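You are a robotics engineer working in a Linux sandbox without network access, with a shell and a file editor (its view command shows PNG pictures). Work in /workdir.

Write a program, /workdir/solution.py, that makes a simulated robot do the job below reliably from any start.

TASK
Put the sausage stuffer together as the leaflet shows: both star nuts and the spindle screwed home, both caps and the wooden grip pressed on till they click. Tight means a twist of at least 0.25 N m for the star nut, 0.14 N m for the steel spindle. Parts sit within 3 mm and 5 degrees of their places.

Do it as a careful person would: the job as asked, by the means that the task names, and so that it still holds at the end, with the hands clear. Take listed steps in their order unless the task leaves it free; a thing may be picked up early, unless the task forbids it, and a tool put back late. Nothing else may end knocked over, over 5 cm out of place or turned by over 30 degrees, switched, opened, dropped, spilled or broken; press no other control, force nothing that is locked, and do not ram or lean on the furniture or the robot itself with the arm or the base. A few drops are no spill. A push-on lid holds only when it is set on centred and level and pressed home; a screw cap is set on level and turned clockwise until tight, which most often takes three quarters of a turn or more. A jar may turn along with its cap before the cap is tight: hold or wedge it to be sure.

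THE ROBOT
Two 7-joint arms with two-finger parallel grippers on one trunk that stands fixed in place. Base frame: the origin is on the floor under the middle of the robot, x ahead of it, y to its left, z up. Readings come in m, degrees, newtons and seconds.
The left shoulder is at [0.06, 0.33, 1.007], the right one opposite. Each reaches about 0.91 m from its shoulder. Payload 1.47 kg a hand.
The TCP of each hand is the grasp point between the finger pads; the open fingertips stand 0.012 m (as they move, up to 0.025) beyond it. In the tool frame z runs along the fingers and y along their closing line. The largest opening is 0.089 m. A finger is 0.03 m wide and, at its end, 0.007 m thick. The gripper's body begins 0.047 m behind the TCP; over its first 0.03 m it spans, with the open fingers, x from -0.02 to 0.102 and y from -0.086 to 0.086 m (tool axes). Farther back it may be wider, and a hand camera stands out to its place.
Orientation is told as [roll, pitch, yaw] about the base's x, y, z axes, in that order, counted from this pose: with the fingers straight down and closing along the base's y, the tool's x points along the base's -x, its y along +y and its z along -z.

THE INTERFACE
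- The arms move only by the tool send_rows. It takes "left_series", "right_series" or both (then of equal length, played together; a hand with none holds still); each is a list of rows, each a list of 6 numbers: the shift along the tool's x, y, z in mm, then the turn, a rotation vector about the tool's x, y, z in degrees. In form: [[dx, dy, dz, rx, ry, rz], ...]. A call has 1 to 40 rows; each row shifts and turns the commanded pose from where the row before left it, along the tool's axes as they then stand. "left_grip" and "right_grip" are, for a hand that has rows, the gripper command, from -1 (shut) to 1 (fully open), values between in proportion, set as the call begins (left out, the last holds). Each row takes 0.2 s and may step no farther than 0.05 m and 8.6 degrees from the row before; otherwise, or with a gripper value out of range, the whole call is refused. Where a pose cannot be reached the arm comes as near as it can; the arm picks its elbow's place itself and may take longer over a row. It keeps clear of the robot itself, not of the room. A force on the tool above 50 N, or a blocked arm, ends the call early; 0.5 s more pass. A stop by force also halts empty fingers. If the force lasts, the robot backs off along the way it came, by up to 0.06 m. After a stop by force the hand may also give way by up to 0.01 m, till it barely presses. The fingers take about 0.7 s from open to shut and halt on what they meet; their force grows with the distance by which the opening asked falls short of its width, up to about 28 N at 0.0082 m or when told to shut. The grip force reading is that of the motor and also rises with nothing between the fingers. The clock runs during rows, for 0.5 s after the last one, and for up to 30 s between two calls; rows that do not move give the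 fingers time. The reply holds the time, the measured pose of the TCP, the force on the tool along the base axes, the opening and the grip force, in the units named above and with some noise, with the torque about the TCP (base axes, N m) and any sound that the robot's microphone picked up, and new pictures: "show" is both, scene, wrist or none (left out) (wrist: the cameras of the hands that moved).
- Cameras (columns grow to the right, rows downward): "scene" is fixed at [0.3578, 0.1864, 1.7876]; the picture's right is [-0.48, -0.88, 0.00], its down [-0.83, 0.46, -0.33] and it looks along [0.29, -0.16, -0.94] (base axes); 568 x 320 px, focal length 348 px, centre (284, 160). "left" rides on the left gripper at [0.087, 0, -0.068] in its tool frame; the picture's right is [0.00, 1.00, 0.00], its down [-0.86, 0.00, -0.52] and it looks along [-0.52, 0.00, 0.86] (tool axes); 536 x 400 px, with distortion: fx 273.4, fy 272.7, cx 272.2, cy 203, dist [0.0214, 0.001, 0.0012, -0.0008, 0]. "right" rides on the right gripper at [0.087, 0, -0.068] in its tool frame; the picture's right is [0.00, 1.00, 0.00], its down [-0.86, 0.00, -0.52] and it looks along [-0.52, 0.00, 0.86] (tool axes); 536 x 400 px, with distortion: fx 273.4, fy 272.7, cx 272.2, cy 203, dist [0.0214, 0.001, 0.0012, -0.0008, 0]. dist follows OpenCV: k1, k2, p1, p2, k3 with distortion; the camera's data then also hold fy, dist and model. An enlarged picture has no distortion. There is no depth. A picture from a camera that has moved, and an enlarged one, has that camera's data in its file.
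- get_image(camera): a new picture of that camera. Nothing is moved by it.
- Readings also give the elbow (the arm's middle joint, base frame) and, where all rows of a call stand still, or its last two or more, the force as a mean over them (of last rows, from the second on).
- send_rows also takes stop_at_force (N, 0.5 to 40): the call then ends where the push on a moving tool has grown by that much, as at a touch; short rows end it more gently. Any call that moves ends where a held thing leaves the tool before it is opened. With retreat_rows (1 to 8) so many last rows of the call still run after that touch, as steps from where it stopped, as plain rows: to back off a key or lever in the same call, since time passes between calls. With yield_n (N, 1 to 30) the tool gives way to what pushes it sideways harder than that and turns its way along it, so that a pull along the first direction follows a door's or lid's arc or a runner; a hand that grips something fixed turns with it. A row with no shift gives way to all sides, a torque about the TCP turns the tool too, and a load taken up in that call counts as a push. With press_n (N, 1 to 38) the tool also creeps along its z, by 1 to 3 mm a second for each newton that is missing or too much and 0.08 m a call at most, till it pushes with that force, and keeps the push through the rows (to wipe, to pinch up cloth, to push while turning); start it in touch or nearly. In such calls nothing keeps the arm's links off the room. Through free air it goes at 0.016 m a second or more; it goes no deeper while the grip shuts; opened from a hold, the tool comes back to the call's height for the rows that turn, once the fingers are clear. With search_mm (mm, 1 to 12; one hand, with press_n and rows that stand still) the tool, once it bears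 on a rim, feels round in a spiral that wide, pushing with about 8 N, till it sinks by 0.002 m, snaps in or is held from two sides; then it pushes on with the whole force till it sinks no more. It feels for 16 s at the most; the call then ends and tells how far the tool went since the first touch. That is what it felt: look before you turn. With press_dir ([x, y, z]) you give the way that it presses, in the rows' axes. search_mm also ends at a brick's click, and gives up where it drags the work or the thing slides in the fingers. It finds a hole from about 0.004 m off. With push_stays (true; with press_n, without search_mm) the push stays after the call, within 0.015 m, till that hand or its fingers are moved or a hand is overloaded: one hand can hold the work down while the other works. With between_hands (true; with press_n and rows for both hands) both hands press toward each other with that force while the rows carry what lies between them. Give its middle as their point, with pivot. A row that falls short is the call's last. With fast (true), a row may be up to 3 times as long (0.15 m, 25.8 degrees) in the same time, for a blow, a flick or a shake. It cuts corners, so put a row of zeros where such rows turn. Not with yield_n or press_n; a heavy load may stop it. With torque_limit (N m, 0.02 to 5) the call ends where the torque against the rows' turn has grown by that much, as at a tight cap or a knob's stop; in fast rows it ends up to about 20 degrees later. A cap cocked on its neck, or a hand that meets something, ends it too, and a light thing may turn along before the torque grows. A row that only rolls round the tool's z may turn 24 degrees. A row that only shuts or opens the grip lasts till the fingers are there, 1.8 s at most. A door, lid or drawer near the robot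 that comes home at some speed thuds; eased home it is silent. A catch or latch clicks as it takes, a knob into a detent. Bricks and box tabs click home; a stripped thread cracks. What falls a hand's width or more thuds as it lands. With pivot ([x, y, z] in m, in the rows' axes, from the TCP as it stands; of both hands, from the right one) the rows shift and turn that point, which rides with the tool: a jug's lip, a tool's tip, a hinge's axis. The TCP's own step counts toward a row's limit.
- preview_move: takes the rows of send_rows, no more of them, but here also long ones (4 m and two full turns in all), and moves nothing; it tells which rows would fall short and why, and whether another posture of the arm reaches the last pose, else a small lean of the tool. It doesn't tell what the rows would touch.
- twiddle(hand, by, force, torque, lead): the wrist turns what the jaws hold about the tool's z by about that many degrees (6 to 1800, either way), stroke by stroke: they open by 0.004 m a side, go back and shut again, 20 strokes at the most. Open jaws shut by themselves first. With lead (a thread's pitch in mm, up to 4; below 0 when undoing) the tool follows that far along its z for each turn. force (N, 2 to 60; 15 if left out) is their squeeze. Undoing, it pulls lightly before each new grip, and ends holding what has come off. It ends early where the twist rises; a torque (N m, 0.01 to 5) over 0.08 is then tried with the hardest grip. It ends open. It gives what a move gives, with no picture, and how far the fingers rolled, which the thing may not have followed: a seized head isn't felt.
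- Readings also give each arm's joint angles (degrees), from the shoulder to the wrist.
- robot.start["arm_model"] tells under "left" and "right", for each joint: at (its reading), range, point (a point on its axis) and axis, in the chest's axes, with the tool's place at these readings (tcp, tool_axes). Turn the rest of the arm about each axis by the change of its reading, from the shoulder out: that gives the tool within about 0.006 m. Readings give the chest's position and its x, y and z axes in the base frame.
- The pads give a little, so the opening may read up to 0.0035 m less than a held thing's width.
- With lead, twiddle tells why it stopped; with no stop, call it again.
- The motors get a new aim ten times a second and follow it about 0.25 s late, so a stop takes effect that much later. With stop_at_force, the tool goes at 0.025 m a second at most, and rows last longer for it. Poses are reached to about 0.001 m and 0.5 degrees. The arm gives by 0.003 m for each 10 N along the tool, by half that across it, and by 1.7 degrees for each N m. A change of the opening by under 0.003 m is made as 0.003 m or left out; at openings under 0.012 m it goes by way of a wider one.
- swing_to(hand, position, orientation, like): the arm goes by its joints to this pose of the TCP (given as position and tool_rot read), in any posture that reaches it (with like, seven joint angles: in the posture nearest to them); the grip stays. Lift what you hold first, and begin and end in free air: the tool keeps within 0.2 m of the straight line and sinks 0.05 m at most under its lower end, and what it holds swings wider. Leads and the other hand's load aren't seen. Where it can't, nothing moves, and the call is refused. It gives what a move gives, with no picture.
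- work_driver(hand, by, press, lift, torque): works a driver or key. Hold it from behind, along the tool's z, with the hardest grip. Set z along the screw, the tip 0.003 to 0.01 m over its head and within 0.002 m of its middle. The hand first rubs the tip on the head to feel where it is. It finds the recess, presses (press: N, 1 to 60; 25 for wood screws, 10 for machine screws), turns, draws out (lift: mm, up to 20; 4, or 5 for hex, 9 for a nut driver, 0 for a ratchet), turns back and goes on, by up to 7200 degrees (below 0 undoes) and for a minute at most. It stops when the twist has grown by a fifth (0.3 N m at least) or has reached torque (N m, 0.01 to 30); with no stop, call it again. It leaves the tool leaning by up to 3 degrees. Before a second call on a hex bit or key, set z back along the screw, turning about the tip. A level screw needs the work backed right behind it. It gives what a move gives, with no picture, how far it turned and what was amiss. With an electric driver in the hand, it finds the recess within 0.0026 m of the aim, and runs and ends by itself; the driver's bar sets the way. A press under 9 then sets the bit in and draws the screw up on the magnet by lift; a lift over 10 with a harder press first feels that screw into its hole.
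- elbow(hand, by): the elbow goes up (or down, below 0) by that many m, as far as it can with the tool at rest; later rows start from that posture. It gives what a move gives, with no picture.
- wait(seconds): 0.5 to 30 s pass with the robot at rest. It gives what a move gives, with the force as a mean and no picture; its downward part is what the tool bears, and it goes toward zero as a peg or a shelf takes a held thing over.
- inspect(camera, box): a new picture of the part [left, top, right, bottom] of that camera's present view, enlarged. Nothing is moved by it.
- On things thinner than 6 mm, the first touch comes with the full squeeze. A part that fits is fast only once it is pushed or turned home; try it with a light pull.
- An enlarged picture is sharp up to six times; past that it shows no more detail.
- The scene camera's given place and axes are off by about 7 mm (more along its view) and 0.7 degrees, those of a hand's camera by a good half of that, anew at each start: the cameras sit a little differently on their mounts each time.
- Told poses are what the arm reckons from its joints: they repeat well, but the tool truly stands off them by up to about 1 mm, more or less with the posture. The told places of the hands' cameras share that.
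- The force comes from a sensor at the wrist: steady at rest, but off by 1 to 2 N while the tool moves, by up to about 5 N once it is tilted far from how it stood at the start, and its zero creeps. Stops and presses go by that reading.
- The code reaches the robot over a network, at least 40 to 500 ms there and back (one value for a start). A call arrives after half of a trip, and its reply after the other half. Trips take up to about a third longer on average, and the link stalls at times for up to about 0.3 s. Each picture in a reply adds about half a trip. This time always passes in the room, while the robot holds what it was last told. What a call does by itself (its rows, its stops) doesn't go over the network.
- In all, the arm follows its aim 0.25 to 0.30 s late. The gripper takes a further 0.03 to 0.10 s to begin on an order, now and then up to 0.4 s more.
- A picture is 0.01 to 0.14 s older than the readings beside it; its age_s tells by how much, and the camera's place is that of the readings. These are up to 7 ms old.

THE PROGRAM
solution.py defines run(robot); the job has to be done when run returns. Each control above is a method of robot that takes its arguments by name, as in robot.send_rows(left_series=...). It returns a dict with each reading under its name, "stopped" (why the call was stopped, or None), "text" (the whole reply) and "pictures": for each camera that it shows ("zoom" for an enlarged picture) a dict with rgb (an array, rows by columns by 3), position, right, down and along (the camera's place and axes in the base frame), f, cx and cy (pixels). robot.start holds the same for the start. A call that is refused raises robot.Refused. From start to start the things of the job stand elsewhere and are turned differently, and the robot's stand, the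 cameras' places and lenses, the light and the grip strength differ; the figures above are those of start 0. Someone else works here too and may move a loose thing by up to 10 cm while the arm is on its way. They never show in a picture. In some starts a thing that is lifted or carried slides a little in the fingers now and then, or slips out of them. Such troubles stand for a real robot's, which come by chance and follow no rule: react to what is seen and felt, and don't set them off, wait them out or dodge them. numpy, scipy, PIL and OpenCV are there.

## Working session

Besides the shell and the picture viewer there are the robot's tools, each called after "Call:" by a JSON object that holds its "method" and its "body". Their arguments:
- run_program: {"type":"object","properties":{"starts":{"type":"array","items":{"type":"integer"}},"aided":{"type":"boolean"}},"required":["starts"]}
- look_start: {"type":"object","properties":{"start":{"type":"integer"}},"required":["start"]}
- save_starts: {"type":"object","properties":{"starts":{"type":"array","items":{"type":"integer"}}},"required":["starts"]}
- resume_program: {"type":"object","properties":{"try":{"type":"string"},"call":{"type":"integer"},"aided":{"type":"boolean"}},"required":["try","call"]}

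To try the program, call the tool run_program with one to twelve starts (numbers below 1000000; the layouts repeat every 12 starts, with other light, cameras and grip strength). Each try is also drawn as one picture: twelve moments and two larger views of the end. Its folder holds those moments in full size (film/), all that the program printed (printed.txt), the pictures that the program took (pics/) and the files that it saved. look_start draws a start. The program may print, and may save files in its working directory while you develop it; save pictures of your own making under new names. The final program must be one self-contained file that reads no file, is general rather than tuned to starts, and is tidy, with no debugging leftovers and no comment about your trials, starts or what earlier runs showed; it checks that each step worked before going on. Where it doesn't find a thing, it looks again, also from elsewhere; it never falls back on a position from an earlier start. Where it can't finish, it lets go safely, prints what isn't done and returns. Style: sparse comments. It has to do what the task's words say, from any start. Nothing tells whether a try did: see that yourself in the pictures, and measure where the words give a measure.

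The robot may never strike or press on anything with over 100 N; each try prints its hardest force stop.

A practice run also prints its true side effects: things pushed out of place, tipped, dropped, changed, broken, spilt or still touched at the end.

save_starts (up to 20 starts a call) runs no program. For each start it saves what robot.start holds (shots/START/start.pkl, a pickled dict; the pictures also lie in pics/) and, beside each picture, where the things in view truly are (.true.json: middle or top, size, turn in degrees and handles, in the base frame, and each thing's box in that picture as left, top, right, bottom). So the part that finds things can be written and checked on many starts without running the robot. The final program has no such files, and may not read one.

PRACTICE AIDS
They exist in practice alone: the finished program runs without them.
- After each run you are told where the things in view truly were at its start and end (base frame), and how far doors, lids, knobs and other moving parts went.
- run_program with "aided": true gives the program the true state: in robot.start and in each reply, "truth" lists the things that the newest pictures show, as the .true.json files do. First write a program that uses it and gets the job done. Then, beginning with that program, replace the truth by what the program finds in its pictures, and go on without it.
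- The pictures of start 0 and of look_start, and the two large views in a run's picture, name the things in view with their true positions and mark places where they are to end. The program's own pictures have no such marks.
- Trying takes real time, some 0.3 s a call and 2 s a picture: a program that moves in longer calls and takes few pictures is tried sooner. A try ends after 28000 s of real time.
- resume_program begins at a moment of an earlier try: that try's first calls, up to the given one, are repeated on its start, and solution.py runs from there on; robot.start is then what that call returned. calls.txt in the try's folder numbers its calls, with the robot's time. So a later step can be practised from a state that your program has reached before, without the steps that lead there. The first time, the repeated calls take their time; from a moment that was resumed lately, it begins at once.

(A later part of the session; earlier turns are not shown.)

```bash
cd /workdir && cat src/a_math.py src/b_solids.py src/c_parts.py
```

```text
"""Assembles the sausage stuffer: finds each part with the hand cameras, plans a grip for it and fits it."""
from collections import namedtuple
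from contextlib import suppress
from functools import lru_cache, partial
from itertools import product

import cv2
import numpy as np
from scipy.spatial.transform import Rotation

MM = 0.001
X, Y, Z = np.eye(3)


class Trouble(Exception):
    """A step did not work out; the part, if given, is not where it was thought to be."""

    def __init__(self, text, part=None):
        super().__init__(text)
        self.part = part


def first(items):
    return items[0]


# ---------------------------------------------------------------- poses

def dot(a, b):
    return np.einsum("...i,...i->...", a, b)


def norm(v):
    return np.sqrt(dot(v, v))


def unit(v):
    v = np.asarray(v, float)
    return v / (norm(v)[..., None] + 1e-12)


def pose(rotation=None, position=(0, 0, 0)):
    T = np.eye(4)
    if rotation is not None:
        T[:3, :3] = rotation
    T[:3, 3] = position
    return T


def shift(v):
    return pose(None, v)


def lifted(T, height):
    return shift(Z * height) @ T


def at_height(T, height):
    return lifted(T, height - T[2, 3])


def mm(x, y, z):
    return np.array([x, y, z]) * MM


def turn(axis, degrees, about=(0, 0, 0)):
    R = Rotation.from_rotvec(unit(axis) * np.radians(degrees)).as_matrix()
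    return pose(R, about - R @ about)


def inv(T):
    return np.linalg.inv(T)


def apply(T, points):
    return points @ T[..., :3, :3].swapaxes(-1, -2) + (T[:3, 3] if T.ndim == 2 else T[:, None, :3, 3])


def rotvec(R):
    return Rotation.from_matrix(R[..., :3, :3]).as_rotvec()


def nudged(T, step, about):
    R = Rotation.from_rotvec(step[3:]).as_matrix()
    return pose(R, about - R @ about + step[:3]) @ T


def angle(a, b):
    return np.degrees(np.arccos(np.clip(np.sum(unit(a) * unit(b), -1), -1, 1)))


def heading(v):
    return np.degrees(np.arctan2(v[..., 1], v[..., 0]))


def level(degrees):
    a = np.radians(degrees)
    return np.stack([np.cos(a), np.sin(a), 0 * a], -1)


def frame(z, y, position=(0, 0, 0)):
    z = unit(z)
    x = unit(np.cross(y, z))
    return pose(np.c_[x, np.cross(z, x), z], position)


def between(A, B, share):
    R = Rotation.from_rotvec(rotvec(inv(A) @ B) * share).as_matrix()
    return pose(A[:3, :3] @ R, A[:3, 3] + (B[:3, 3] - A[:3, 3]) * share)


def gap(A, B):
    return norm(A[:3, 3] - B[:3, 3]), np.degrees(norm(rotvec(inv(A) @ B)))


def alike(A, B, millimetres, degrees):
    return np.less(gap(A, B), (millimetres * MM, degrees)).all()


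# ---------------------------------------------------------------- solids

def spread(count):
    count = max(int(np.ceil(count)), 1)
    return (np.arange(count) + 0.5) / count


def lattice(*ranges):
    return np.stack(np.meshgrid(*ranges, indexing="ij"), -1).reshape(-1, len(ranges))


def rows_of(*columns):
    return np.concatenate([c.reshape(-1, 3) for c in np.broadcast_arrays(*columns)], 1)


class Solid:
    """An outline in mm, counter-clockwise. Edge rows hold a point, its tangent and both faces' normals."""

    def __init__(self, outline, colour, at=(0, 0, 0), hole=()):
        self.colour, self.at = colour, mm(*at)
        loops = [np.array(loop) * MM for loop in (outline, hole) if len(loop)]
        last, self.a, self.b = (np.concatenate([np.roll(loop, k, 0) for loop in loops]) for k in (1, 0, -1))
        self.along = unit(self.b - self.a)
        self.before, self.out = (v[:, ::-1] * [1, -1] for v in (unit(self.a - last), self.along))
        self.corner = angle(self.before, self.out) > 39


class Lathe(Solid):
    def sweep(self, degrees, rz):
        return level(degrees)[:, None] * rz[..., :1] + Z * rz[..., 1:]

    def sample(self, step):
        creases, contours, skin = [], [], []
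        sides = spread(72) * 360
        for i, (a, b, out) in enumerate(zip(self.a, self.b, self.out)):
            line = a + (b - a) * spread(norm(b - a) / step)[:, None]
            if a[0] > 0:
                ring = spread(max(2 * np.pi * a[0] / step, 16)) * 360
                (creases if self.corner[i] else contours).append(rows_of(
                    self.sweep(ring, a), level(ring + 90)[:, None],
                    self.sweep(ring, self.before[i]), self.sweep(ring, out)))
            if out[0] > 0.2:
                contours.append(rows_of(self.sweep(sides, line), self.sweep(sides, self.along[i]),
                                        self.sweep(sides - 2.5, out), self.sweep(sides + 2.5, out)))
            for point in line[line[:, 0] > 0]:
                ring = spread(2 * np.pi * point[0] / step) * 360
                skin.append(rows_of(self.sweep(ring, point), self.sweep(ring, out)))
        return creases, contours, skin

    def blocks(self, start, way):
        (r0, z0), (r1, z1) = self.a.T, self.b.T
        flat = z0 == z1
        z, dz = start[:, 2:], way[:, 2:] + 1e-12
        pp, pd, dd = (np.sum(u[:, :2] * v[:, :2], 1)[:, None] for u, v in ((start, start), (start, way), (way, way)))
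        t = (z0[flat] - z) / dz
        rr = pp + 2 * t * pd + t * t * dd
        hit = ((t > 0) & (t < 1) & ((rr - r0[flat] ** 2) * (rr - r1[flat] ** 2) < 0)).any(1)
        r0, z0, r1, z1 = r0[~flat], z0[~flat], r1[~flat], z1[~flat]
        slope = (r1 - r0) / (z1 - z0)
        r, dr = r0 + slope * (z - z0), slope * dz
        a, b = dd - dr * dr + 1e-15, pd - r * dr
        root = b * b - a * (pp - r * r)
        for sign in (-1, 1):
            t = (sign * np.sqrt(np.abs(root)) - b) / a
            hit |= ((root > 0) & (t > 0) & (t < 1) & ((z + t * dz - z0) * (z + t * dz - z1) < 0)).any(1)
        return hit


class Prism(Solid):
    def __init__(self, outline, low, high, colour, **where):
        super().__init__(outline, colour, **where)
        self.low, self.high = low * MM, high * MM

    def covers(self, points):
        (x0, y0), (x1, y1), x, y = self.a.T, self.b.T, points[:, :1], points[:, 1:2]
        return (((y0 > y) != (y1 > y)) & (x < x0 + (y - y0) * (x1 - x0) / (y1 - y0 + 1e-15))).sum(1) % 2 == 1

    def sample(self, step):
        creases, contours, skin = [], [], []
        ups = Z * (self.low + (self.high - self.low) * spread((self.high - self.low) / step))[:, None]
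        sides = (np.c_[v, np.zeros(len(v))] for v in (self.a, self.b, self.along, self.out, self.before))
        for corner, a, b, along, out, before in zip(self.corner, *sides):
            line = a + (b - a) * spread(norm(b - a) / step)[:, None]
            creases += [rows_of(line + Z * self.low, along, out, -Z), rows_of(line + Z * self.high, along, out, Z)]
            (creases if corner else contours).append(rows_of(a + ups, Z, before, out))
            skin.append(rows_of(line[:, None] + ups, out))
        spans = (lo + (hi - lo) * spread((hi - lo) / step) for lo, hi in zip(self.a.min(0), self.a.max(0)))
        face = np.stack(np.meshgrid(*spans, [0.0]), -1).reshape(-1, 3)
        face = face[self.covers(face)]
        return creases, contours, skin + [rows_of(face + Z * self.low, -Z), rows_of(face + Z * self.high, Z)]

    def blocks(self, start, way):
        side = self.b - self.a
        dx, dy = self.a[:, 0] - start[:, :1], self.a[:, 1] - start[:, 1:2]
        cross = way[:, :1] * side[:, 1] - way[:, 1:2] * side[:, 0] + 1e-15
        t = (dx * side[:, 1] - dy * side[:, 0]) / cross
        s = (dx * way[:, 1:2] - dy * way[:, :1]) / cross
        z = start[:, 2:] + t * way[:, 2:]
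        hit = ((t > 0) & (t < 1) & (s >= 0) & (s <= 1) & (z > self.low) & (z < self.high)).any(1)
        for height in (self.low, self.high):
            t = (height - start[:, 2]) / (way[:, 2] + 1e-12)
            hit |= (t > 0) & (t < 1) & self.covers(start + way * t[:, None])
        return hit


def block(x, y, z, colour):
    (x0, x1), (y0, y1) = sorted(x), sorted(y)
    return Prism([(x0, y0), (x1, y0), (x1, y1), (x0, y1)], *z, colour)


def pin(x, y, radius, low, high, tip, taper, colour="steel"):
    return Lathe([(0, low), (radius, low), (radius, high - taper), (tip, high), (0, high)], colour, at=(x, y, 0))


class Shape:
    def __init__(self, solids, step=1.5):
        self.solids, self.step = solids, step * MM
        edges, sharp, skin, colours = [], [], [], []
        for solid in solids:
            creases, contours, faces = solid.sample(self.step)
            for rows, store in ((creases + contours, edges), (faces, skin)):
                rows = np.concatenate(rows)
                rows[:, :3] += solid.at
                store.append(rows.reshape(len(rows), -1, 3))
            sharp.append(np.arange(len(edges[-1])) < sum(map(len, creases)))
            colours += [solid.colour] * len(skin[-1])
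        self.edges, self.sharp, self.skin = map(np.concatenate, (edges, sharp, skin))
        self.colours = np.array(colours)
        self.dense = points = np.r_[self.edges[self.sharp, 0], self.skin[::-1, 0]]
        self.cloud = points[np.unique(np.floor(points / (3 * MM)), axis=0, return_index=True)[1]]
        self.middle = (points.min(0) + points.max(0)) / 2
        self.radius = norm(points - self.middle).max()
        cones = dot(self.skin[:, 0] - self.middle, self.skin[:, 1])
        self.centroid = self.middle + 0.75 * cones @ (self.skin[:, 0] - self.middle) / cones.sum()

    def hides(self, points, eye):
        hidden = np.zeros(len(points), bool)
        way = eye - points
        near = norm(np.cross(self.middle - points, unit(way))) < self.radius
        if near.any():
            for solid in self.solids:
                hidden[near] |= solid.blocks(points[near] - solid.at, way[near])
        return hidden

    def outline(self, eye):
        way = eye - self.edges[:, 0]
        one, other = (dot(way, self.edges[:, k]) > 0 for k in (2, 3))
        return np.flatnonzero((one != other) | (self.sharp & one))


class Wire:
    """Straight edges alone, for fitting to a silhouette."""

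    def __init__(self, lines):
        ends = np.array(lines) * MM
        self.edges = np.concatenate([rows_of(a + (b - a) * spread(20)[:, None], unit(b - a), Z, Z)
                                     for a, b in ends]).reshape(-1, 4, 3)
        self.middle = ends.mean((0, 1))

    def hides(self, points, eye):
        return np.zeros(len(points), bool)

    def outline(self, eye):
        return np.arange(len(self.edges))


# ---------------------------------------------------------------- the parts, in mm from the middle of their feet

BASE = Shape([block((-109.8, 109.8), (-67.8, 67.8), (4, 15.7), "green"), block((-90, 90), (-50, 50), (0, 4), "green"),
              Lathe([(44, 16), (49, 16), (49, 23), (45.2, 23), (44, 21)], "green"),
              *[pin(x, 0, 3.9, 16, 169, 2.9, 3) for x in (-80, 80)],
              *[pin(x, -52.5, 3, 16, 40, 2, 2) for x in (-26, 26)]])
CANISTER = Shape([Lathe([(0, 0), (42.6, 0), (42.6, 100), (41.5, 100), (40, 97), (40, 3), (0, 3)], "steel"),
                  Lathe([(0, 50), (39.9, 50), (39.9, 59), (0, 59)], "pink"),
                  block((-21, 21), (-49.7, -41.5), (8, 48), "steel"), block((-21, 21), (-56.7, -49.7), (8, 11), "steel"),
                  *[block((s * 19, s * 21), (-54.5, -49.7), (11, 48), "steel") for s in (-1, 1)],
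                  *[block((s * 12.5, s * 21), (-56.7, -54.5), (11, 48), "steel") for s in (-1, 1)],
                  *[block((-5, 5), (42, 60.5), z, "steel") for z in ((40.5, 46.3), (90.6, 95.8))],
                  block((-7.7, 7.7), (60.5, 78), (39, 99.7), "black")])
NOZZLE = Shape([Prism([(16.7, -14), (16.7, 14), (14, 16.7), (-14, 16.7), (-16.7, 14), (-16.7, -14), (-14, -16.7),
                       (14, -16.7)], 0, 3, "white"), Lathe([(0, 3), (11, 3), (8, 87), (0, 87)], "white")], 1.0)
PISTON = Shape([Lathe([(0, 0), (38, 0), (39.25, 2), (39.25, 12), (0, 12)], "steel"),
                Lathe([(0, 12), (39.2, 12), (38, 14), (14, 14), (14, 36), (9.4, 36), (7.4, 34), (7.4, 18), (0, 18)], "white"),
                pin(27, 0, 2.5, 14, 23, 1.5, 2)], 1.2)
VENT_CAP = Shape([pin(0, 0, 7, 0, 26, 5.5, 2, "yellow")], 0.7)
TUBE = Shape([Lathe([(4.5, 1.5), (5.75, 0), (9, 0), (9, 130), (5.75, 130), (4.5, 128.5)], "steel")], 1.0)
CROSSBAR = Shape([block((-15, 15), (-97, 97), (0, 13.8), "green"),
                  Lathe([(6.5, 14), (13, 14), (13, 32), (8, 32), (6.5, 30.5)], "yellow"),
                  *[Lathe([(0, 13.8), (4.45, 13.8), (4.45, 13.9), (0, 13.9)], "steel", at=(0, y, 0)) for y in (-80, 80)]], 1.2)
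NUT = Shape([Prism([level(a)[:2] * (17.8 - 2.2 * level(6 * a)[0]) for a in np.arange(48) * 7.5], 7, 20, "black"),
             Lathe([(4.4, 0), (9, 0), (9, 7), (4.4, 7)], "black"),
             Lathe([(0, 20), (4.36, 20), (4.36, 20.1), (0, 20.1)], "black")], 1.0)
SPINDLE = Shape([Lathe([(0, 0), (4.4, 0), (5.8, 2), (5.8, 74.8), (15.55, 74.8), (15.55, 87.8), (0, 87.8)], "steel"),
                 block((-5, 5), (-5, 5), (87.8, 98.5), "steel"), block((-3.5, 3.5), (-3.5, 3.5), (100.2, 100.3), "steel"),
                 pin(0, 0, 3.1, 100.3, 110, 2, 2)], 0.8)
WHEEL = Shape([Lathe([(34, 2.5), (36, 0.5), (43, 0.5), (45, 2.5), (45, 10), (43, 12), (36, 12), (34, 10)], "black"),
               *[block(*sides[::order], z, "black") for s in (-1, 1) for order in (1, -1)
                 for *sides, z in (((s * 13.4, s * 34), (-3.85, 3.85), (2.3, 9.8)),)],
               Prism([(-13.4, -13.4), (13.4, -13.4), (13.4, 13.4), (-13.4, 13.4)], 0, 12, "black",
                     hole=[(-5.5, -5.5), (-5.5, 5.5), (5.5, 5.5), (5.5, -5.5)]),
               pin(39.4, 0, 3, 12, 26, 2, 2)], 1.0)
GRIP = Shape([Lathe([(0, 0), (8.45, 0), (8.4, 15.7), (10.45, 28), (9.5, 36), (5, 40), (0, 40)], "wood")], 0.8)
RED_CAP = Shape([Lathe([(0, 10), (3.5, 10), (3.5, 0), (11, 0), (11, 15), (7.2, 18), (0, 18)], "red")], 0.7)
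BOARD = Shape([block((-154.5, 154.5), (-114.5, 114.5), (0, 8), "blue")], 4.0)
PEGS = Shape([Lathe([(6.55, 8), (10.6, 8), (10.6, 38), (6.55, 38)], "blue", at=(115, 50, 0)),
              *[pin(x, -80, 2.5, 8, 17, 2, 1, "blue") for x in (65, 125)],
              *[pin(x, 70, 3.5, 8, 34, 3, 1, "blue") for x in (-80, -10)]])
CRADLE = Shape([block((-115, -95), (35, 42), (8, 16), "blue")])
FINGER_EDGES = Wire([np.multiply(line, [1, s, 1]) for s in (-1, 1) for line in (
    [(16.64, 51.0, -4.06), (16.68, 51.0, 7.94)], [(16.68, 50.2, 9.34), (16.68, 46.8, 9.34)],
    [(11.04, 44.4, 10.86), (-10.96, 44.4, 10.94)], [(-13.97, 44.3, 8.05), (-14.07, 44.3, -20.95)])])


def advance(width):
    """How far, in mm, the fingers have moved forward from fully open."""
    return np.sqrt(55 ** 2 - (width / 2 - 8.99) ** 2) - 42.04


@lru_cache(None)
def finger_shape(width):
    a, h = advance(width), width / 2
    boxes = [(13.88, h - 0.04, h + 1.17, a - 25, a + 10.91), (16.65, h + 1.17, h + 6.85, a - 26, a + 9.62),
             (8.66, h + 6.85, h + 13.8, a - 36, a + 1), (19.5, h + 4, h + 15, a - 44, a - 32),
             (19.5, h + 4, h + 26, -60, a - 44), (27, 0, 55, -80, -47)]
    return Shape([block((-x, x), (s * y0, s * y1), z, "black") for x, y0, y1, *z in boxes for s in (-1, 1)], 5)


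def hand_boxes(narrow, wide):
    """The boxes (box, axis, low and high) that the hand takes up at all openings between two widths in mm."""
    back, ahead = sorted((advance(narrow), advance(wide)))
    near, far = narrow / 2, wide / 2
    side = np.array([[(-16.7, 16.7), (near, far + 7), (back - 26, ahead + 10.5)],
                     [(-9, 9), (near + 7, far + 14), (back - 36, ahead + 1)],
                     [(-21, 21), (near + 1, far + 23), (back - 45, ahead - 26)],
                     [(-22, 22), (0, max(far + 44, 66)), (-90, ahead - 46)]])
    body = [[(-27, 27), (-55, 55), (-80, -44)], [(-41, 41), (-56, 56), (-180, -77)], [(-61, 0), (-22, 22), (-128, -75)],
            [(73, 115), (-17, 17), (-101, -59)], [(30, 93), (-9, 9), (-138, -77)], [(-50, 50), (-50, 50), (-270, -150)]]
    return np.concatenate([side, side[..., ::-1] * [[-1], [-1], [0]] + side * [[0], [0], [1]], body]) * MM


@lru_cache(None)
def hand_points(narrow, wide):
    points = []
    for box in hand_boxes(narrow, wide):
        step = 4 * MM + max(-box[2, 1], 0) / 8
        grid = lattice(*(np.linspace(low, high, int((high - low) / step) + 2) for low, high in box))
        points.append(grid[(grid[:, :2] == box[:2, 0]).any(1) | (grid == box[:, 1]).any(1)])
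    return np.concatenate(points)


class Grasps:
    """Tool poses, in a part's frame, that pinch it at a point (mm): by closing line, skew, lean, depth and side offset.

    Fingers that come down askew turn the part square to their pads as they shut."""

    def __init__(self, point, width, depths, closings=range(0, 360, 15), leans=range(0, 121, 15), offsets=(0, 7),
                 room=5, cost=0.0, skew=0):
        square = 90 * round(skew / 90)
        cos, sin, _ = level(abs(skew - square))
        self.width, self.span, self.round = width, (width + 36 * sin) / cos, len(closings) >= 24
        self.opening = min(self.span + 2 * room, 88.8)
        leans, offsets, sides = (np.unique([values, np.negative(values)]) for values in (leans, offsets, np.sign(skew)))
        ways = lattice(leans, depths, offsets)
        tools = np.array([turn(Y, lean) @ shift(mm(offset, 0, depth - 11 - advance(width))) for lean, depth, offset in ways])
        self.poses, self.holds = (np.concatenate([frame(-Z, level(closing), mm(*point)) @ turn(X, side * degrees) @ tools
                                                  for closing in closings for side in sides]) for degrees in (skew, square))
        self.costs = np.resize(cost + (ways[:, 2] / 11) ** 2 + np.abs(ways[:, 1] / depths[0] - 1), len(self.poses))
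        end_on = angle((self.poses @ MOUNT)[:, :3, 3] - mm(*point), Z) < 12
        self.costs += end_on * (point[2] / 50) ** 2


@lru_cache(1)
def makeshifts(*stations):
    """Shallow grips for a part that lies awkwardly, at stations given by their height, width and skews."""
    return [Grasps((0, 0, z), width, (5, 2.5), range(0, 360, 10), range(45, 136, 15), (0, 5, 9, 12), 3, 6 + skew % 90 / 20, skew)
            for z, width, *skews in stations for skew in skews]


Thread = namedtuple("Thread", "length pitch torque")


class Part:
    """A part: how it looks and can lie (tilts in degrees), where it is gripped, and its seats on its host.

    It enters its seat from `entry` mm above and may stand proud there till it is pressed or screwed home. It may be
    found propped up on a board, and after an upset also tumbled over."""

    def __init__(self, name, shape, colour, folds, tilts=(0,), grasps=(), host=None, seats=(), entry=0, key=None,
                 clicks=False, thread=None, first_turn=0, bias=0.0, propped=(), tumbled=(), stations=()):
        self.name, self.shape, self.colour, self.folds = name, shape, colour, folds
        self.grasps, self.host, self.seats, self.entry = grasps, host, np.array(seats), entry * MM
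        self.key = key and (Shape(shape.solids[-key[0]:], 0.7), key[1])
        self.clicks, self.thread, self.first_turn, self.bias = clicks, thread, first_turn, bias
        self.tilts, self.propped, self.tumbled, self.stations = tilts, propped, tumbled, stations
        self.proud = thread.length if thread else 3 * MM * clicks
        self.parent = self.place = self.seat = None
        self.fast, self.upset, self.mishaps = False, False, 0

    @property
    def rests(self):
        return self.tilts + self.tumbled * self.upset

    @property
    def pose(self):
        return self.parent.pose @ self.place if self.parent else self.place

    @property
    def root(self):
        return self.parent.root if self.parent else self

    def top_under(self, spot):
        """A few points on the highest face of the part that lies under a spot, or nearest to that."""
        skin = self.shape.skin
        points = apply(self.pose, skin[skin[:, 1] @ self.pose[2, :3] > 0.5, 0]) + MM * Z
        aside = norm((points - spot)[:, :2]) + (points[:, 2] > spot[2])
        points = points[aside < aside.min() + 0.012]
        return thinned(points[points[:, 2] > points[:, 2].max() - 3 * MM], 20)

    def lodge(self, T, height):
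        """Notes that the part sits on its seat, turned as at this pose and so much short of home."""
        spin = heading((inv(self.host.pose @ self.seat) @ T)[:3, 0])
        self.parent, self.place = self.host, lifted(self.seat, height) @ turn(Z, spin)

    def lodge_if_seated(self):
        if self.seat is not None:
            lean, offset = (self.pose - self.host.pose @ self.seat)[:3, 2:].T
            if norm(lean) < 0.07 and norm(offset[:2]) < 4.5 * MM and offset[2] < self.proud + 3 * MM:
                self.lodge(self.pose, np.clip(offset[2], 0, self.proud))

    def dislodge(self):
        self.parent, self.place, self.fast = None, self.pose, self.fast and self.clicks


def spun(count, *points, axes=np.eye(4)):
    return [shift(mm(*point)) @ axes @ turn(Z, 360 * k / count) for point in points for k in range(count)]


def make_parts():
    """The parts in the leaflet's order."""
    def by_corners(z, width, **choices):
        return Grasps((0, 0, z), width, (6, 4), **{"leans": range(45, 136, 15), "offsets": (7, 10, 12), "cost": 2.0, **choices})

    base = Part("base", BASE, "green", 1, key=(2, 2))
    across = [side * a + half for a in (25, 40, 55) for side in (-1, 1) for half in (0, 180)]
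    canister = Part("canister", CANISTER, "pink", 1, (0,), [Grasps((0, 0, 80), 85.2, (20, 13), across, range(0, 46, 5), (0,))],
                    base, spun(1, (0, 0, 16)), 18)
    nozzle = Part("nozzle", NOZZLE, "white", 4, (95.7, 0),
                  [Grasps((0, 0, z), 22.2 - z / 14, (9, 6), leans=range(30, 151, 15), cost=z / 30 - 1) for z in (30, 42)]
                  + [Grasps((0, 0, 1.5), 33.4, (9, 5), range(0, 360, 90), range(90, 166, 15), (0, 5, 9, 12), 7, cost=1.5)],
                  canister, spun(4, (0, -50.6, 28), axes=turn(X, 90)), 38, propped=(90,),
                  stations=[(z, 22.2 - z / 14, 0, 20, 40) for z in (30, 55)])
    piston = Part("piston", PISTON, "white", 1, (0,), [Grasps((0, 0, 28), 28, (10, 7), leans=range(0, 51, 10))],
                  canister, spun(24, (0, 0, 70)), 30, key=(1, 90), bias=3.0)
    vent_cap = Part("vent cap", VENT_CAP, "yellow", 0, (0, 90),
                    [Grasps((0, 0, 16), 14, (10, 6), offsets=(0, 5, 8)), by_corners(20, 14)],
                    piston, spun(24, (27, 0, 14)), 9, clicks=True, stations=[(13, 14, 0, 25), (23, 14, 0), (13, 26, 90, 100)])
    tubes = [Part("tube", TUBE, "steel", 0, (0, 90),
                  [Grasps((0, 0, 108), 18, (15, 7), leans=range(0, 61, 10), offsets=(0,)), by_corners(70, 18, offsets=(0, 7, 10))],
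                  base, spun(24, (-80, 0, 16), (80, 0, 16)), 153, stations=[(z, 18, 0, 20, 40) for z in (30, 65, 100)])
             for _ in range(2)]
    crossbar = Part("crossbar", CROSSBAR, "green", 2, (0,),
                    [Grasps((0, 0, 8), 30, (6,), (0, 180), range(0, 41, 10)),
                     Grasps((0, 0, 25), 26, (9, 6, 4), leans=range(0, 51, 10), cost=0.5)],
                    base, spun(2, (0, 0, 146), axes=turn(Z, 90)), 23, tumbled=(90, 180))
    nuts = [Part("star nut", NUT, "black", 6, (0,),
                 [Grasps((0, 0, 14), 40, (10, 7), leans=range(0, 51, 10), room=4),
                  by_corners(12, 40, leans=range(45, 181, 15), offsets=(0, 10, 12))],
                 base, spun(24, (-80, 0, 160), (80, 0, 160)), 9, thread=Thread(7 * MM, 1.2 * MM, 0.25), first_turn=60,
                 tumbled=(90, 180), stations=[(9, 40, 0), (10, 20, 90, 110)]) for _ in range(2)]
    spindle = Part("spindle", SPINDLE, "steel", 4, (82.1,),
                   [Grasps((0, 0, 81.3), 32, (10, 6), room=8),
                    Grasps((0, 0, 52), 11.6, (8, 5), leans=range(60, 121, 15), offsets=(0, 7), room=6, cost=2.0)],
                   crossbar, spun(24, (0, 0, -42.8)), 75, thread=Thread(10 * MM, 1.75 * MM, 0.14), propped=(0,),
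                   stations=[(81.3, 32, 0), (45, 11.6, 0, 20, 40)])
    wheel = Part("handwheel", WHEEL, "black", 1, (0,), [Grasps((39.4, 0, 20), 6, (6, 4), leans=range(0, 41, 10))],
                 spindle, spun(4, (0, 0, 87.8)), 22.2, key=(1, 4), tumbled=(171,))
    grip = Part("wooden grip", GRIP, "wood", 0, (0, 86), [Grasps((0, 0, 27), 20.9, (14, 8)), by_corners(27, 20.9)],
                wheel, spun(24, (39.4, 0, 12)), 14, clicks=True, stations=[(27, 20.9, 0, 25), (20, 40, 90, 100)])
    red_cap = Part("red cap", RED_CAP, "red", 0, (0, 86),
                   [Grasps((0, 0, 9), 22, (7, 5), leans=range(0, 101, 10), offsets=(0, 6, 10)),
                    by_corners(8, 22, leans=(45, 120, 135, 150, 180))],
                   spindle, spun(24, (0, 0, 100.3)), 10, clicks=True, tumbled=(180,),
                   stations=[(3, 22, 0), (8, 22, 0, 10), (9, 18, 90, 105)])
    return [base, canister, nozzle, vent_cap, piston, *tubes, crossbar, *nuts, spindle, wheel, red_cap, grip]
```

```bash
cd /workdir && cat src/e_arm.py; awk 'length>125 {print FILENAME": "FNR": "length}' src/*.py
```

```text
# ---------------------------------------------------------------- arms

UPPER, FORE, WRIST = mm(52.5, 0, 293), mm(-77.5, 0, 342.5), mm(-76, 0, 246.8)
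LIMITS = np.radians([[-175, -116, -175, -3, -175, -95, -175], [175, 118, 175, 181, 175, 178, 175]])
STRETCH = 0.643
ALONG_FOREARM = np.linspace(0, 0.3, 6)[:, None]
OPEN = 88.8 * MM
PICTURE = np.array([536, 400])
MOUNT = frame([-0.5175, 0, 0.8557], [-0.8557, 0, -0.5175], mm(86.54, 0, -67.7))
DOWN = np.diag([-1.0, 1.0, -1.0])


def steps(poses, length=0.04, degrees=8.0):
    path = []
    for A, B in zip(poses, poses[1:]):
        distance, rotation = gap(A, B)
        count = int(np.ceil(max(distance / length, rotation / degrees, 1e-9)))
        path += [between(A, B, (i + 1) / count) for i in range(count)]
    return path


class Linkage:
    """Kinematics of one arm; joint angles in radians, all counted the right-handed way."""

    def __init__(self, shoulder):
        self.shoulder = shoulder

    def forward(self, q):
        R, p = np.eye(3), self.shoulder
        points, axes = [], []
        for j, (c, s) in enumerate(zip(np.cos(q), np.sin(q))):
            points.append(p)
            axes.append(R[:, 2 - j % 2])
            R = R @ ([[c, 0, s], [0, 1, 0], [-s, 0, c]] if j % 2 else [[c, -s, 0], [s, c, 0], [0, 0, 1]])
            p = p + R @ {2: UPPER, 3: FORE, 5: WRIST}.get(j, np.zeros(3))
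        return pose(R * [-1, -1, 1], p), np.array(points), np.array(axes)

    def forearm(self, q):
        _, points, axes = self.forward(q)
        return points[4] - axes[4] * ALONG_FOREARM

    def follow(self, q, path):
        """The postures that the arm takes along a path; none if it would fall short."""
        postures = []
        for T in path:
            for _ in range(15):
                now, points, axes = self.forward(q)
                error = np.r_[T[:3, 3] - now[:3, 3], 0.2 * rotvec(T[:3, :3] @ now[:3, :3].T)]
                if norm(error) < 0.3 * MM:
                    break
                J = np.c_[np.cross(axes, now[:3, 3] - points), 0.2 * axes]
                q = q + J @ np.linalg.solve(J.T @ J + 5e-5 * np.eye(6), error)
            if norm(error) > MM or (q < LIMITS[0] + 0.08).any() or (q > LIMITS[1] - 0.08).any():
                return []
            postures.append(q)
        return postures

    def strain(self, q4, q5, q6, q7, elbow, wrist):
        reach = wrist - self.shoulder
        sideways = unit(np.cross(Z, reach)) * np.sign(self.shoulder[1])
        raised = unit(Z - unit(reach) * unit(reach)[..., 2:])
        swivel = np.arctan2(dot(elbow - self.shoulder, sideways), dot(elbow - self.shoulder, raised))
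        by_trunk = np.clip((0.30 - norm(reach[..., :2])) / 0.03, 0, 3) * np.clip((0.08 - reach[..., 2]) / 0.04, 0, 3)
        return (((swivel - 0.03) / 0.9) ** 2 + (q5 / 2.0) ** 4 + (q7 / 2.6) ** 8 + np.exp(-(q6 / 0.25) ** 2)
                + (q6 < 0) * (0.7 + (q6 / 1.2) ** 4) + (q6 / 2.5) ** 8 + (q4 / 2.8) ** 16 + by_trunk
                + np.exp((norm(reach) - STRETCH) / 0.006))

    def at_ease(self, q, best, least):
        """Whether a posture is much like the best one for its pose, or hardly more strained."""
        much_alike = np.abs(q - best)[3:].max() < 1.2 and q[6] < max(best[6] + 0.3, 1.8)
        return much_alike or q[6] < 1.8 and self.strain(*q[3:], *self.forward(q)[1][3:5]) < least + 0.7

    @staticmethod
    def wound_up(q):
        """Whether the shoulder works turned about, where it soon runs into its stops."""
        return np.cos(q[0]) + np.cos(q[2]) < -0.5 and abs(q[1]) > 0.35

    def solve(self, poses):
        """For each pose: the least strain (infinite out of reach), its posture, and points along its forearm."""
        poses = np.reshape(poses, (-1, 4, 4))
        rolls = np.radians(np.arange(-160, 161, 10))
        outward = np.einsum("nij,kj->nki", poses[:, :3, :3], level(-np.degrees(rolls)))
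        wrists = (poses[:, :3, 3] - WRIST[2] * poses[:, :3, 2])[:, None] + WRIST[0] * outward
        lengths = norm(wrists - self.shoulder)
        n, k = np.nonzero((lengths < STRETCH) & (lengths > 0.2))
        a, b, length = norm(UPPER), norm(FORE), lengths[n, k]
        line = (wrists[n, k] - self.shoulder) / length[:, None]
        fore = np.arccos((length ** 2 + b * b - a * a) / (2 * length * b)) - np.arctan(FORE[0] / FORE[2])
        upper = np.arccos((length ** 2 + a * a - b * b) / (2 * length * a)) + np.arctan(UPPER[0] / UPPER[2])
        A, B = dot(poses[n, :3, 2], line), dot(outward[n, k], line)
        solvable = np.tile(np.flatnonzero(np.hypot(A, B) > np.abs(np.cos(fore))), 2)
        n, k, line, fore, upper, A, B = (v[solvable] for v in (n, k, line, fore, upper, A, B))
        z, u = poses[n, :3, 2], outward[n, k]
        q6 = np.arctan2(B, A) + np.repeat([-1, 1], len(n) // 2) * np.arccos(np.cos(fore) / np.hypot(A, B))
        forearm = np.cos(q6)[:, None] * z + np.sin(q6)[:, None] * u
        hinge, knuckle = unit(np.cross(line, forearm)), np.cross(u, z)
        q5 = np.arctan2(dot(knuckle, np.cross(forearm, hinge)), dot(knuckle, hinge))
        arm = np.cos(upper)[:, None] * line - np.sin(upper)[:, None] * np.cross(hinge, line)
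        elbow = self.shoulder + UPPER[2] * arm + UPPER[0] * np.cross(hinge, arm)
        strain = self.strain(fore + upper, q5, q6, rolls[k], elbow, wrists[n, k])
        order = np.argsort(strain)
        best = order[np.unique(n[order], return_index=True)[1]]
        best = best[strain[best] < 7]
        arm, hinge = arm[best], hinge[best]
        pivot = unit(np.cross(Z, arm))
        pivot *= np.sign(dot(pivot, hinge + Y))[:, None]
        costs, postures = np.full(len(poses), np.inf), np.zeros((len(poses), 7))
        costs[n[best]] = strain[best]
        postures[n[best]] = np.c_[np.arctan2(-pivot[:, 0], pivot[:, 1]), np.arctan2(dot(arm, np.cross(pivot, Z)), arm[:, 2]),
                                  np.arctan2(dot(hinge, np.cross(arm, pivot)), dot(hinge, pivot)),
                                  (fore + upper)[best], q5[best], q6[best], rolls[k[best]]]
        forearms = np.tile(self.shoulder + Z, (len(poses), 6, 1))
        forearms[n[best]] = wrists[n[best], k[best], None] - forearm[best, None] * ALONG_FOREARM
        return costs, postures, forearms

    def drawn_in(self, T):
        """The pose, moved toward the shoulder as far as the reach demands."""
        outward = level(np.arange(-150, 151, 10)) @ T[:3, :3].T
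        for _ in range(40):
            reach = T[:3, 3] - WRIST[2] * T[:3, 2] - self.shoulder
            if norm(reach + WRIST[0] * outward).min() < STRETCH - 0.006:
                break
            T = shift(-0.004 * unit(reach * [1, 1, 0])) @ T
        return T

    def upward(self, T, height, length=0.02):
        return [self.drawn_in(stage) for stage in steps([T, lifted(T, height)], length)]


class Arm(Linkage):
    def __init__(self, robot, side):
        sign = 1 if side == "left" else -1
        super().__init__(np.array(robot.start["chest position"]) + [0.06, 0.33 * sign, 0])
        self.robot, self.side = robot, side
        self.signs = np.resize([-sign, 1], 7)
        self.rest = frame(-Z, level(20 * sign - 90), self.shoulder + 0.34 * level(20 * sign) + 0.1 * Z)
        self.mount, self.mount_support, self.gains = MOUNT, 0.0, 1.0
        self.held = self.held_width = self.room = None
        self.hold, self.clicked, self.popped = np.eye(4), False, False
        self.read(robot.start)
        self.aim = self.tool

    def read(self, reply):
        rotation = Rotation.from_euler("xyz", reply[self.side + "_tool_rot"], degrees=True)
        self.tool = pose(rotation.as_matrix() @ DOWN, reply[self.side + "_position"])
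        self.q = np.radians(reply[self.side + "_joint angles"]) * self.signs
        self.force, self.torque = np.array(reply[self.side + "_force"]), np.array(reply[self.side + "_torque"])
        self.width = reply[self.side + "_gripper_width"]
        self.clicked |= any(word in str(reply.get("heard")) for word in ("snap", "click"))
        self.popped |= "pop" in str(reply.get("heard"))
        if self.held and self.width < self.held_width - min(5.5 * MM, self.held_width / 2):
            part, self.aim = self.held, self.tool
            self.take(None)
            raise Trouble(f"the {part.name} slipped out of the fingers", part)
        return reply

    @property
    def calibrated(self):
        return self.mount_support > 0.6

    def twist(self, point):
        """The torque on the tool about the upright axis through a point."""
        return self.torque[2] + np.cross(self.tool[:3, 3] - point, self.force)[2]

    def take(self, part, hold=np.eye(4)):
        self.held, self.hold, self.held_width = part, hold, self.width

    def call(self, control, **arguments):
        reply = self.read(getattr(self.robot, control)(hand=self.side, **arguments))
        self.aim = self.tool
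        return reply

    def run(self, path, opening=None, **options):
        """Sends a path of poses as rows. Gives the reason for a stop, if there was one."""
        if opening is not None:
            options[self.side + "_grip"] = float(np.clip(2 * opening / OPEN - 1, -1, 1))
        for i in range(0, len(path), 40):
            poses = np.array([self.aim, *path[i:i + 40]])
            moves = inv(poses[:-1]) @ poses[1:]
            rows = np.c_[moves[:, :3, 3] / MM, np.degrees(rotvec(moves))].round(4).tolist()
            reply = self.read(self.robot.send_rows(**{self.side + "_series": rows}, **options))
            self.aim = poses[-1]
            if "on the row's line" in reply["text"]:
                self.aim = min(steps(poses, 0.2 * MM, 0.3), key=lambda T: np.dot(gap(T, self.tool), [1, MM]))
            elif reply["stopped"] or "is now the measured one" in reply["text"]:
                self.aim = self.tool
            lost = "press_n" in options or "yield_n" in options or not alike(self.aim, self.tool, 10 + norm(self.force), 4)
            self.aim = between(self.aim, self.tool, 1.0 if lost else 0.25 * (norm(self.force) < 2))
            if reply["stopped"]:
                return reply["stopped"]
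        return None

    def move(self, *poses, length=0.04, degrees=8.0, **options):
        return self.run(steps([self.aim, *poses], length, degrees), **options)

    def glide(self, *poses, **options):
        stopped = self.move(*poses, **options)
        if stopped:
            raise Trouble(f"the {self.side} arm was stopped: {stopped}")

    def climb(self, height, length=0.02):
        """Rises, and where a joint at its stop hinders that, turns the tool to relieve it."""
        path = self.upward(self.aim, height, length)
        self.glide(*path)
        if self.tool[2, 3] < path[-1][2, 3] - 0.012:
            self.glide(pose(self.forward(np.clip(self.q, *0.85 * LIMITS))[0][:3, :3], path[-1][:3, 3]), length=length)

    def free_turn(self, axis, most):
        """How far, up to so many degrees, the tool can be turned clockwise about the upright axis through a point."""
        while most > 15 and not self.follow(self.q, [turn(Z, -spin, axis) @ self.aim for spin in range(0, most + 1, 5)]):
            most -= 15
        return most

    def jaws(self, opening):
        self.run([self.aim], opening)

    def settle(self):
        self.read(self.robot.wait(seconds=0.5))

    def swing(self, T, goal):
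        """Goes by the joints to a pose high in free air and a posture, in stages if need be."""
        for count in (1, 2, 4):
            posture, start = self.q, self.aim
            with suppress(self.robot.Refused):
                for share in (np.arange(count) + 1) / count:
                    q = posture + (goal - posture) * share
                    rotation = (self.forward(q)[0] if share < 1 else T)[:3, :3] @ DOWN
                    self.call("swing_to", position=between(start, T, share)[:3, 3].tolist(),
                              orientation=Rotation.from_matrix(rotation).as_euler("xyz", degrees=True).tolist(),
                              like=np.degrees(q * self.signs).tolist())
                return

    def snap(self, box):
        return self.robot.inspect(camera=self.side, box=[float(v) for v in box])["pictures"]["zoom"]

    def screens(self, T):
        fingers = [(finger_shape(round(self.width / MM / 0.4) * 0.4), T)]
        return fingers + [(self.held.shape, T @ self.hold)] if self.held else fingers

    def view_of(self, picture, position, gains=None):
        tool = pose((camera_of(picture) @ inv(MOUNT))[:3, :3], position)
        return View(picture, tool @ self.mount, self.screens(tool), gains)

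    def sighted(self, T, points):
        """Pixels, and pixels per metre, of those points that the camera has in its picture at this tool pose."""
        p = apply(inv(T @ self.mount), points)
        scale = 273 / np.maximum(p[:, 2:], MM)
        uv = PICTURE / 2 + [4, 3] + scale * p[:, :2]
        within = ((uv > 5) & (uv < PICTURE - 5)).all(1)
        return uv[within], scale[within]

    def backed(self, T, points):
        """The pose, drawn back along the fingers till the camera has a fair share of the points in its picture."""
        poses = [T @ shift(-Z * back) for back in np.arange(0, 0.15, 0.02)]
        return max(poses, key=lambda T: min(len(self.sighted(T, points)[0]), len(points) / 3))

    def look(self, points, margin=12 * MM):
        """An enlarged view of the points, taken at rest."""
        self.settle()
        uv, scale = self.sighted(self.tool, points)
        if not len(uv):
            raise Trouble(f"the {self.side} camera could not be brought to bear")
        low, high = (uv - margin * scale).min(0), (uv + margin * scale).max(0)
        half = PICTURE / 2 * np.clip(((high - low) / PICTURE).max(), 1 / 6, 0.97)
        middle = np.clip((low + high) / 2, half, PICTURE - half)
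        return self.view_of(self.snap([*(middle - half), *(middle + half)]), self.tool[:3, 3], self.gains)

    def panorama(self):
        """The whole picture at twice the resolution, pieced together from four enlargements, and the tool's place."""
        size = 2 * PICTURE - 40
        whole = {"f": 546.0, "cx": size[0] / 2 + 8, "cy": size[1] / 2 + 6}
        canvas = np.zeros((*size[::-1], 3), np.float32)
        filled = np.zeros(size[::-1], bool)
        for corner in np.array([(0, 0), (1, 0), (0, 1), (1, 1)]) * PICTURE * 0.48:
            tile = self.snap([*corner, *(corner + PICTURE * 0.52)])
            k = whole["f"] / tile["f"]
            warp = np.c_[k * np.eye(2), [whole[c] - 0.5 - k * (tile[c] - 0.5) for c in ("cx", "cy")]]
            piece = cv2.warpAffine(tile["rgb"].astype(np.float32), warp, size, borderMode=cv2.BORDER_REPLICATE) + 1
            covers = cv2.warpAffine(np.ones(tile["rgb"].shape[:2]), warp, size) > 0.99
            if (covers & filled).any():
                piece *= canvas[covers & filled].mean(0) / piece[covers & filled].mean(0)
            canvas[covers] = piece[covers]
            filled |= covers
        return {**tile, **whole, "rgb": np.clip(canvas, 0, 255).astype(np.uint8)}, self.tool[:3, 3]

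    def calibrate(self, pictures):
        """Finds how the camera sits on its mount from the outline of the open fingers."""
        views = [View(picture, MOUNT) for picture in pictures]
        across = np.arange(-15, 15.1, 1.5)
        offsets = lattice(across, across, np.arange(-28, 28.1, 2)) @ MOUNT[:3, :3].T * MM
        rough = scan([(FINGER_EDGES, np.eye(4))], offsets, views)[1]
        support, fine = refine([(FINGER_EDGES, rough)], views, leeway([10] * 3, [1] * 3),
                               reaches=(1.5, 1.5, 1, 1, 0.6, 0.6, 0.4, 0.4), sway=1e-5)
        if support > self.mount_support and not self.calibrated:
            self.mount, self.mount_support = inv(fine) @ MOUNT, support


src/c_parts.py: 17: 126
src/c_parts.py: 23: 127
src/c_parts.py: 109: 129
src/c_parts.py: 175: 128
src/c_parts.py: 179: 127
src/c_parts.py: 190: 126
src/c_parts.py: 192: 131
src/f_bench.py: 98: 131
src/f_bench.py: 139: 131
src/f_bench.py: 182: 129
src/f_bench.py: 229: 127
src/g_plan.py: 74: 132
src/g_plan.py: 102: 128
src/g_plan.py: 107: 131
src/g_plan.py: 147: 141
src/g_plan.py: 149: 132
src/g_plan.py: 191: 127
src/h_job.py: 102: 126
src/h_job.py: 333: 126
```

```bash
cd /workdir && cp -r src src_042 && cp solution.py /tmp/before.py && awk 'length>125 {print FILENAME":"FNR":"$0}' src/*.py; grep -n "#" solution.py | grep -v -- "-----"
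```

```text
src/c_parts.py:17:                Lathe([(0, 12), (39.2, 12), (38, 14), (14, 14), (14, 36), (9.4, 36), (7.4, 34), (7.4, 18), (0, 18)], "white"),
src/c_parts.py:23:                  *[Lathe([(0, 13.8), (4.45, 13.8), (4.45, 13.9), (0, 13.9)], "steel", at=(0, y, 0)) for y in (-80, 80)]], 1.2)
src/c_parts.py:109:    return [Grasps((0, 0, z), width, (5, 2.5), range(0, 360, 10), range(45, 136, 15), (0, 5, 9, 12), 3, 6 + skew % 90 / 20, skew)
src/c_parts.py:175:        return Grasps((0, 0, z), width, (6, 4), **{"leans": range(45, 136, 15), "offsets": (7, 10, 12), "cost": 2.0, **choices})
src/c_parts.py:179:    canister = Part("canister", CANISTER, "pink", 1, (0,), [Grasps((0, 0, 80), 85.2, (20, 13), across, range(0, 46, 5), (0,))],
src/c_parts.py:190:                    piston, spun(24, (27, 0, 14)), 9, clicks=True, stations=[(13, 14, 0, 25), (23, 14, 0), (13, 26, 90, 100)])
src/c_parts.py:192:                  [Grasps((0, 0, 108), 18, (15, 7), leans=range(0, 61, 10), offsets=(0,)), by_corners(70, 18, offsets=(0, 7, 10))],
src/f_bench.py:98:                    found.append((match[i, j], pose(self.origin[:3, :3], spot) @ turn(Z, yaw) @ shift(-middle * [1, 1, 0]) @ rest))
src/f_bench.py:139:            support, T = self.fitted(part, self.settled(part.shape, T, bed), views, leeway([5, 5, 0.3], [0.05, 0.05, 10]), screens)
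src/f_bench.py:182:        possible = not self.barred[self.cells(centre)] and self.ground(part, self.floor)[self.cells(centre)] < centre[2] + 2 * MM
src/f_bench.py:229:        white = cv2.morphologyEx(np.uint8(self.plan_view(views, "white", self.floor, behind) > 0.25), cv2.MORPH_CLOSE, disc(5))
src/g_plan.py:74:                np.where((layer.take(cells) > points[..., 2]).any(1), price, 0) for layer, (*_, price) in zip(self.layers, MARGINS))
src/g_plan.py:102:                places = np.max([self.cost(arm, (targets @ turn(Z, -spin))[:, None] @ holds, hand, entry + 0.015, stroke - spin)
src/g_plan.py:107:                        best = Move(totals[:, k].min(), arm, grasps, inv(source) @ tools[some[k]], holds[k], totals[:, k].argmin())
src/g_plan.py:147:        stops = np.concatenate([[part.place], *(some for tilt in part.rests for some in self.stops([arm], part, arm.tool @ arm.hold, tilt))])
src/g_plan.py:149:        costs = self.cost(arm, tools, hand_points(width, arm.room / MM), 0.04) + [np.dot(gap(T, arm.aim), [5, 0.02]) for T in tools]
src/g_plan.py:191:        weights = np.minimum(points[..., 2].min(1) - TABLE, 0.12) + 0.4 * self.bench.barred[self.bench.cells(round_it)].mean(1)
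src/h_job.py:102:        stations = zip([0.02, -0.04, 0.09, -0.04, 0.09, 0.0][::sign], np.linspace(-width, width, 6), [20, -20, 0, 20, 0, -20])
src/h_job.py:333:            tried = nudged(T, np.r_[part.host.pose[:3, :3] @ mm(x, y, 0), T[:3, 2] * spin * MM / part.shape.radius], T[:3, 3])
508:# Middle and spread of log(red / green), log(blue / green) and log(brightness), with the table's wood as the reference.
515:SEEN = 0.2  # the least support by picture edges at which a thing counts as seen
516:REACHES = 3, 3, 2, 2, 1.2, 1.2, 0.7, 0.7  # how far, in mm, each round of a fit looks for those edges
1251:# Clearance sideways (cells) and upward (mm), and what it costs to go without it.
1253:EASY = 7  # the cost up to which no better way is sought
1465:# Offsets at which to feel for a seat: along the host's x and y, and round the seat at the part's rim, in mm.
```

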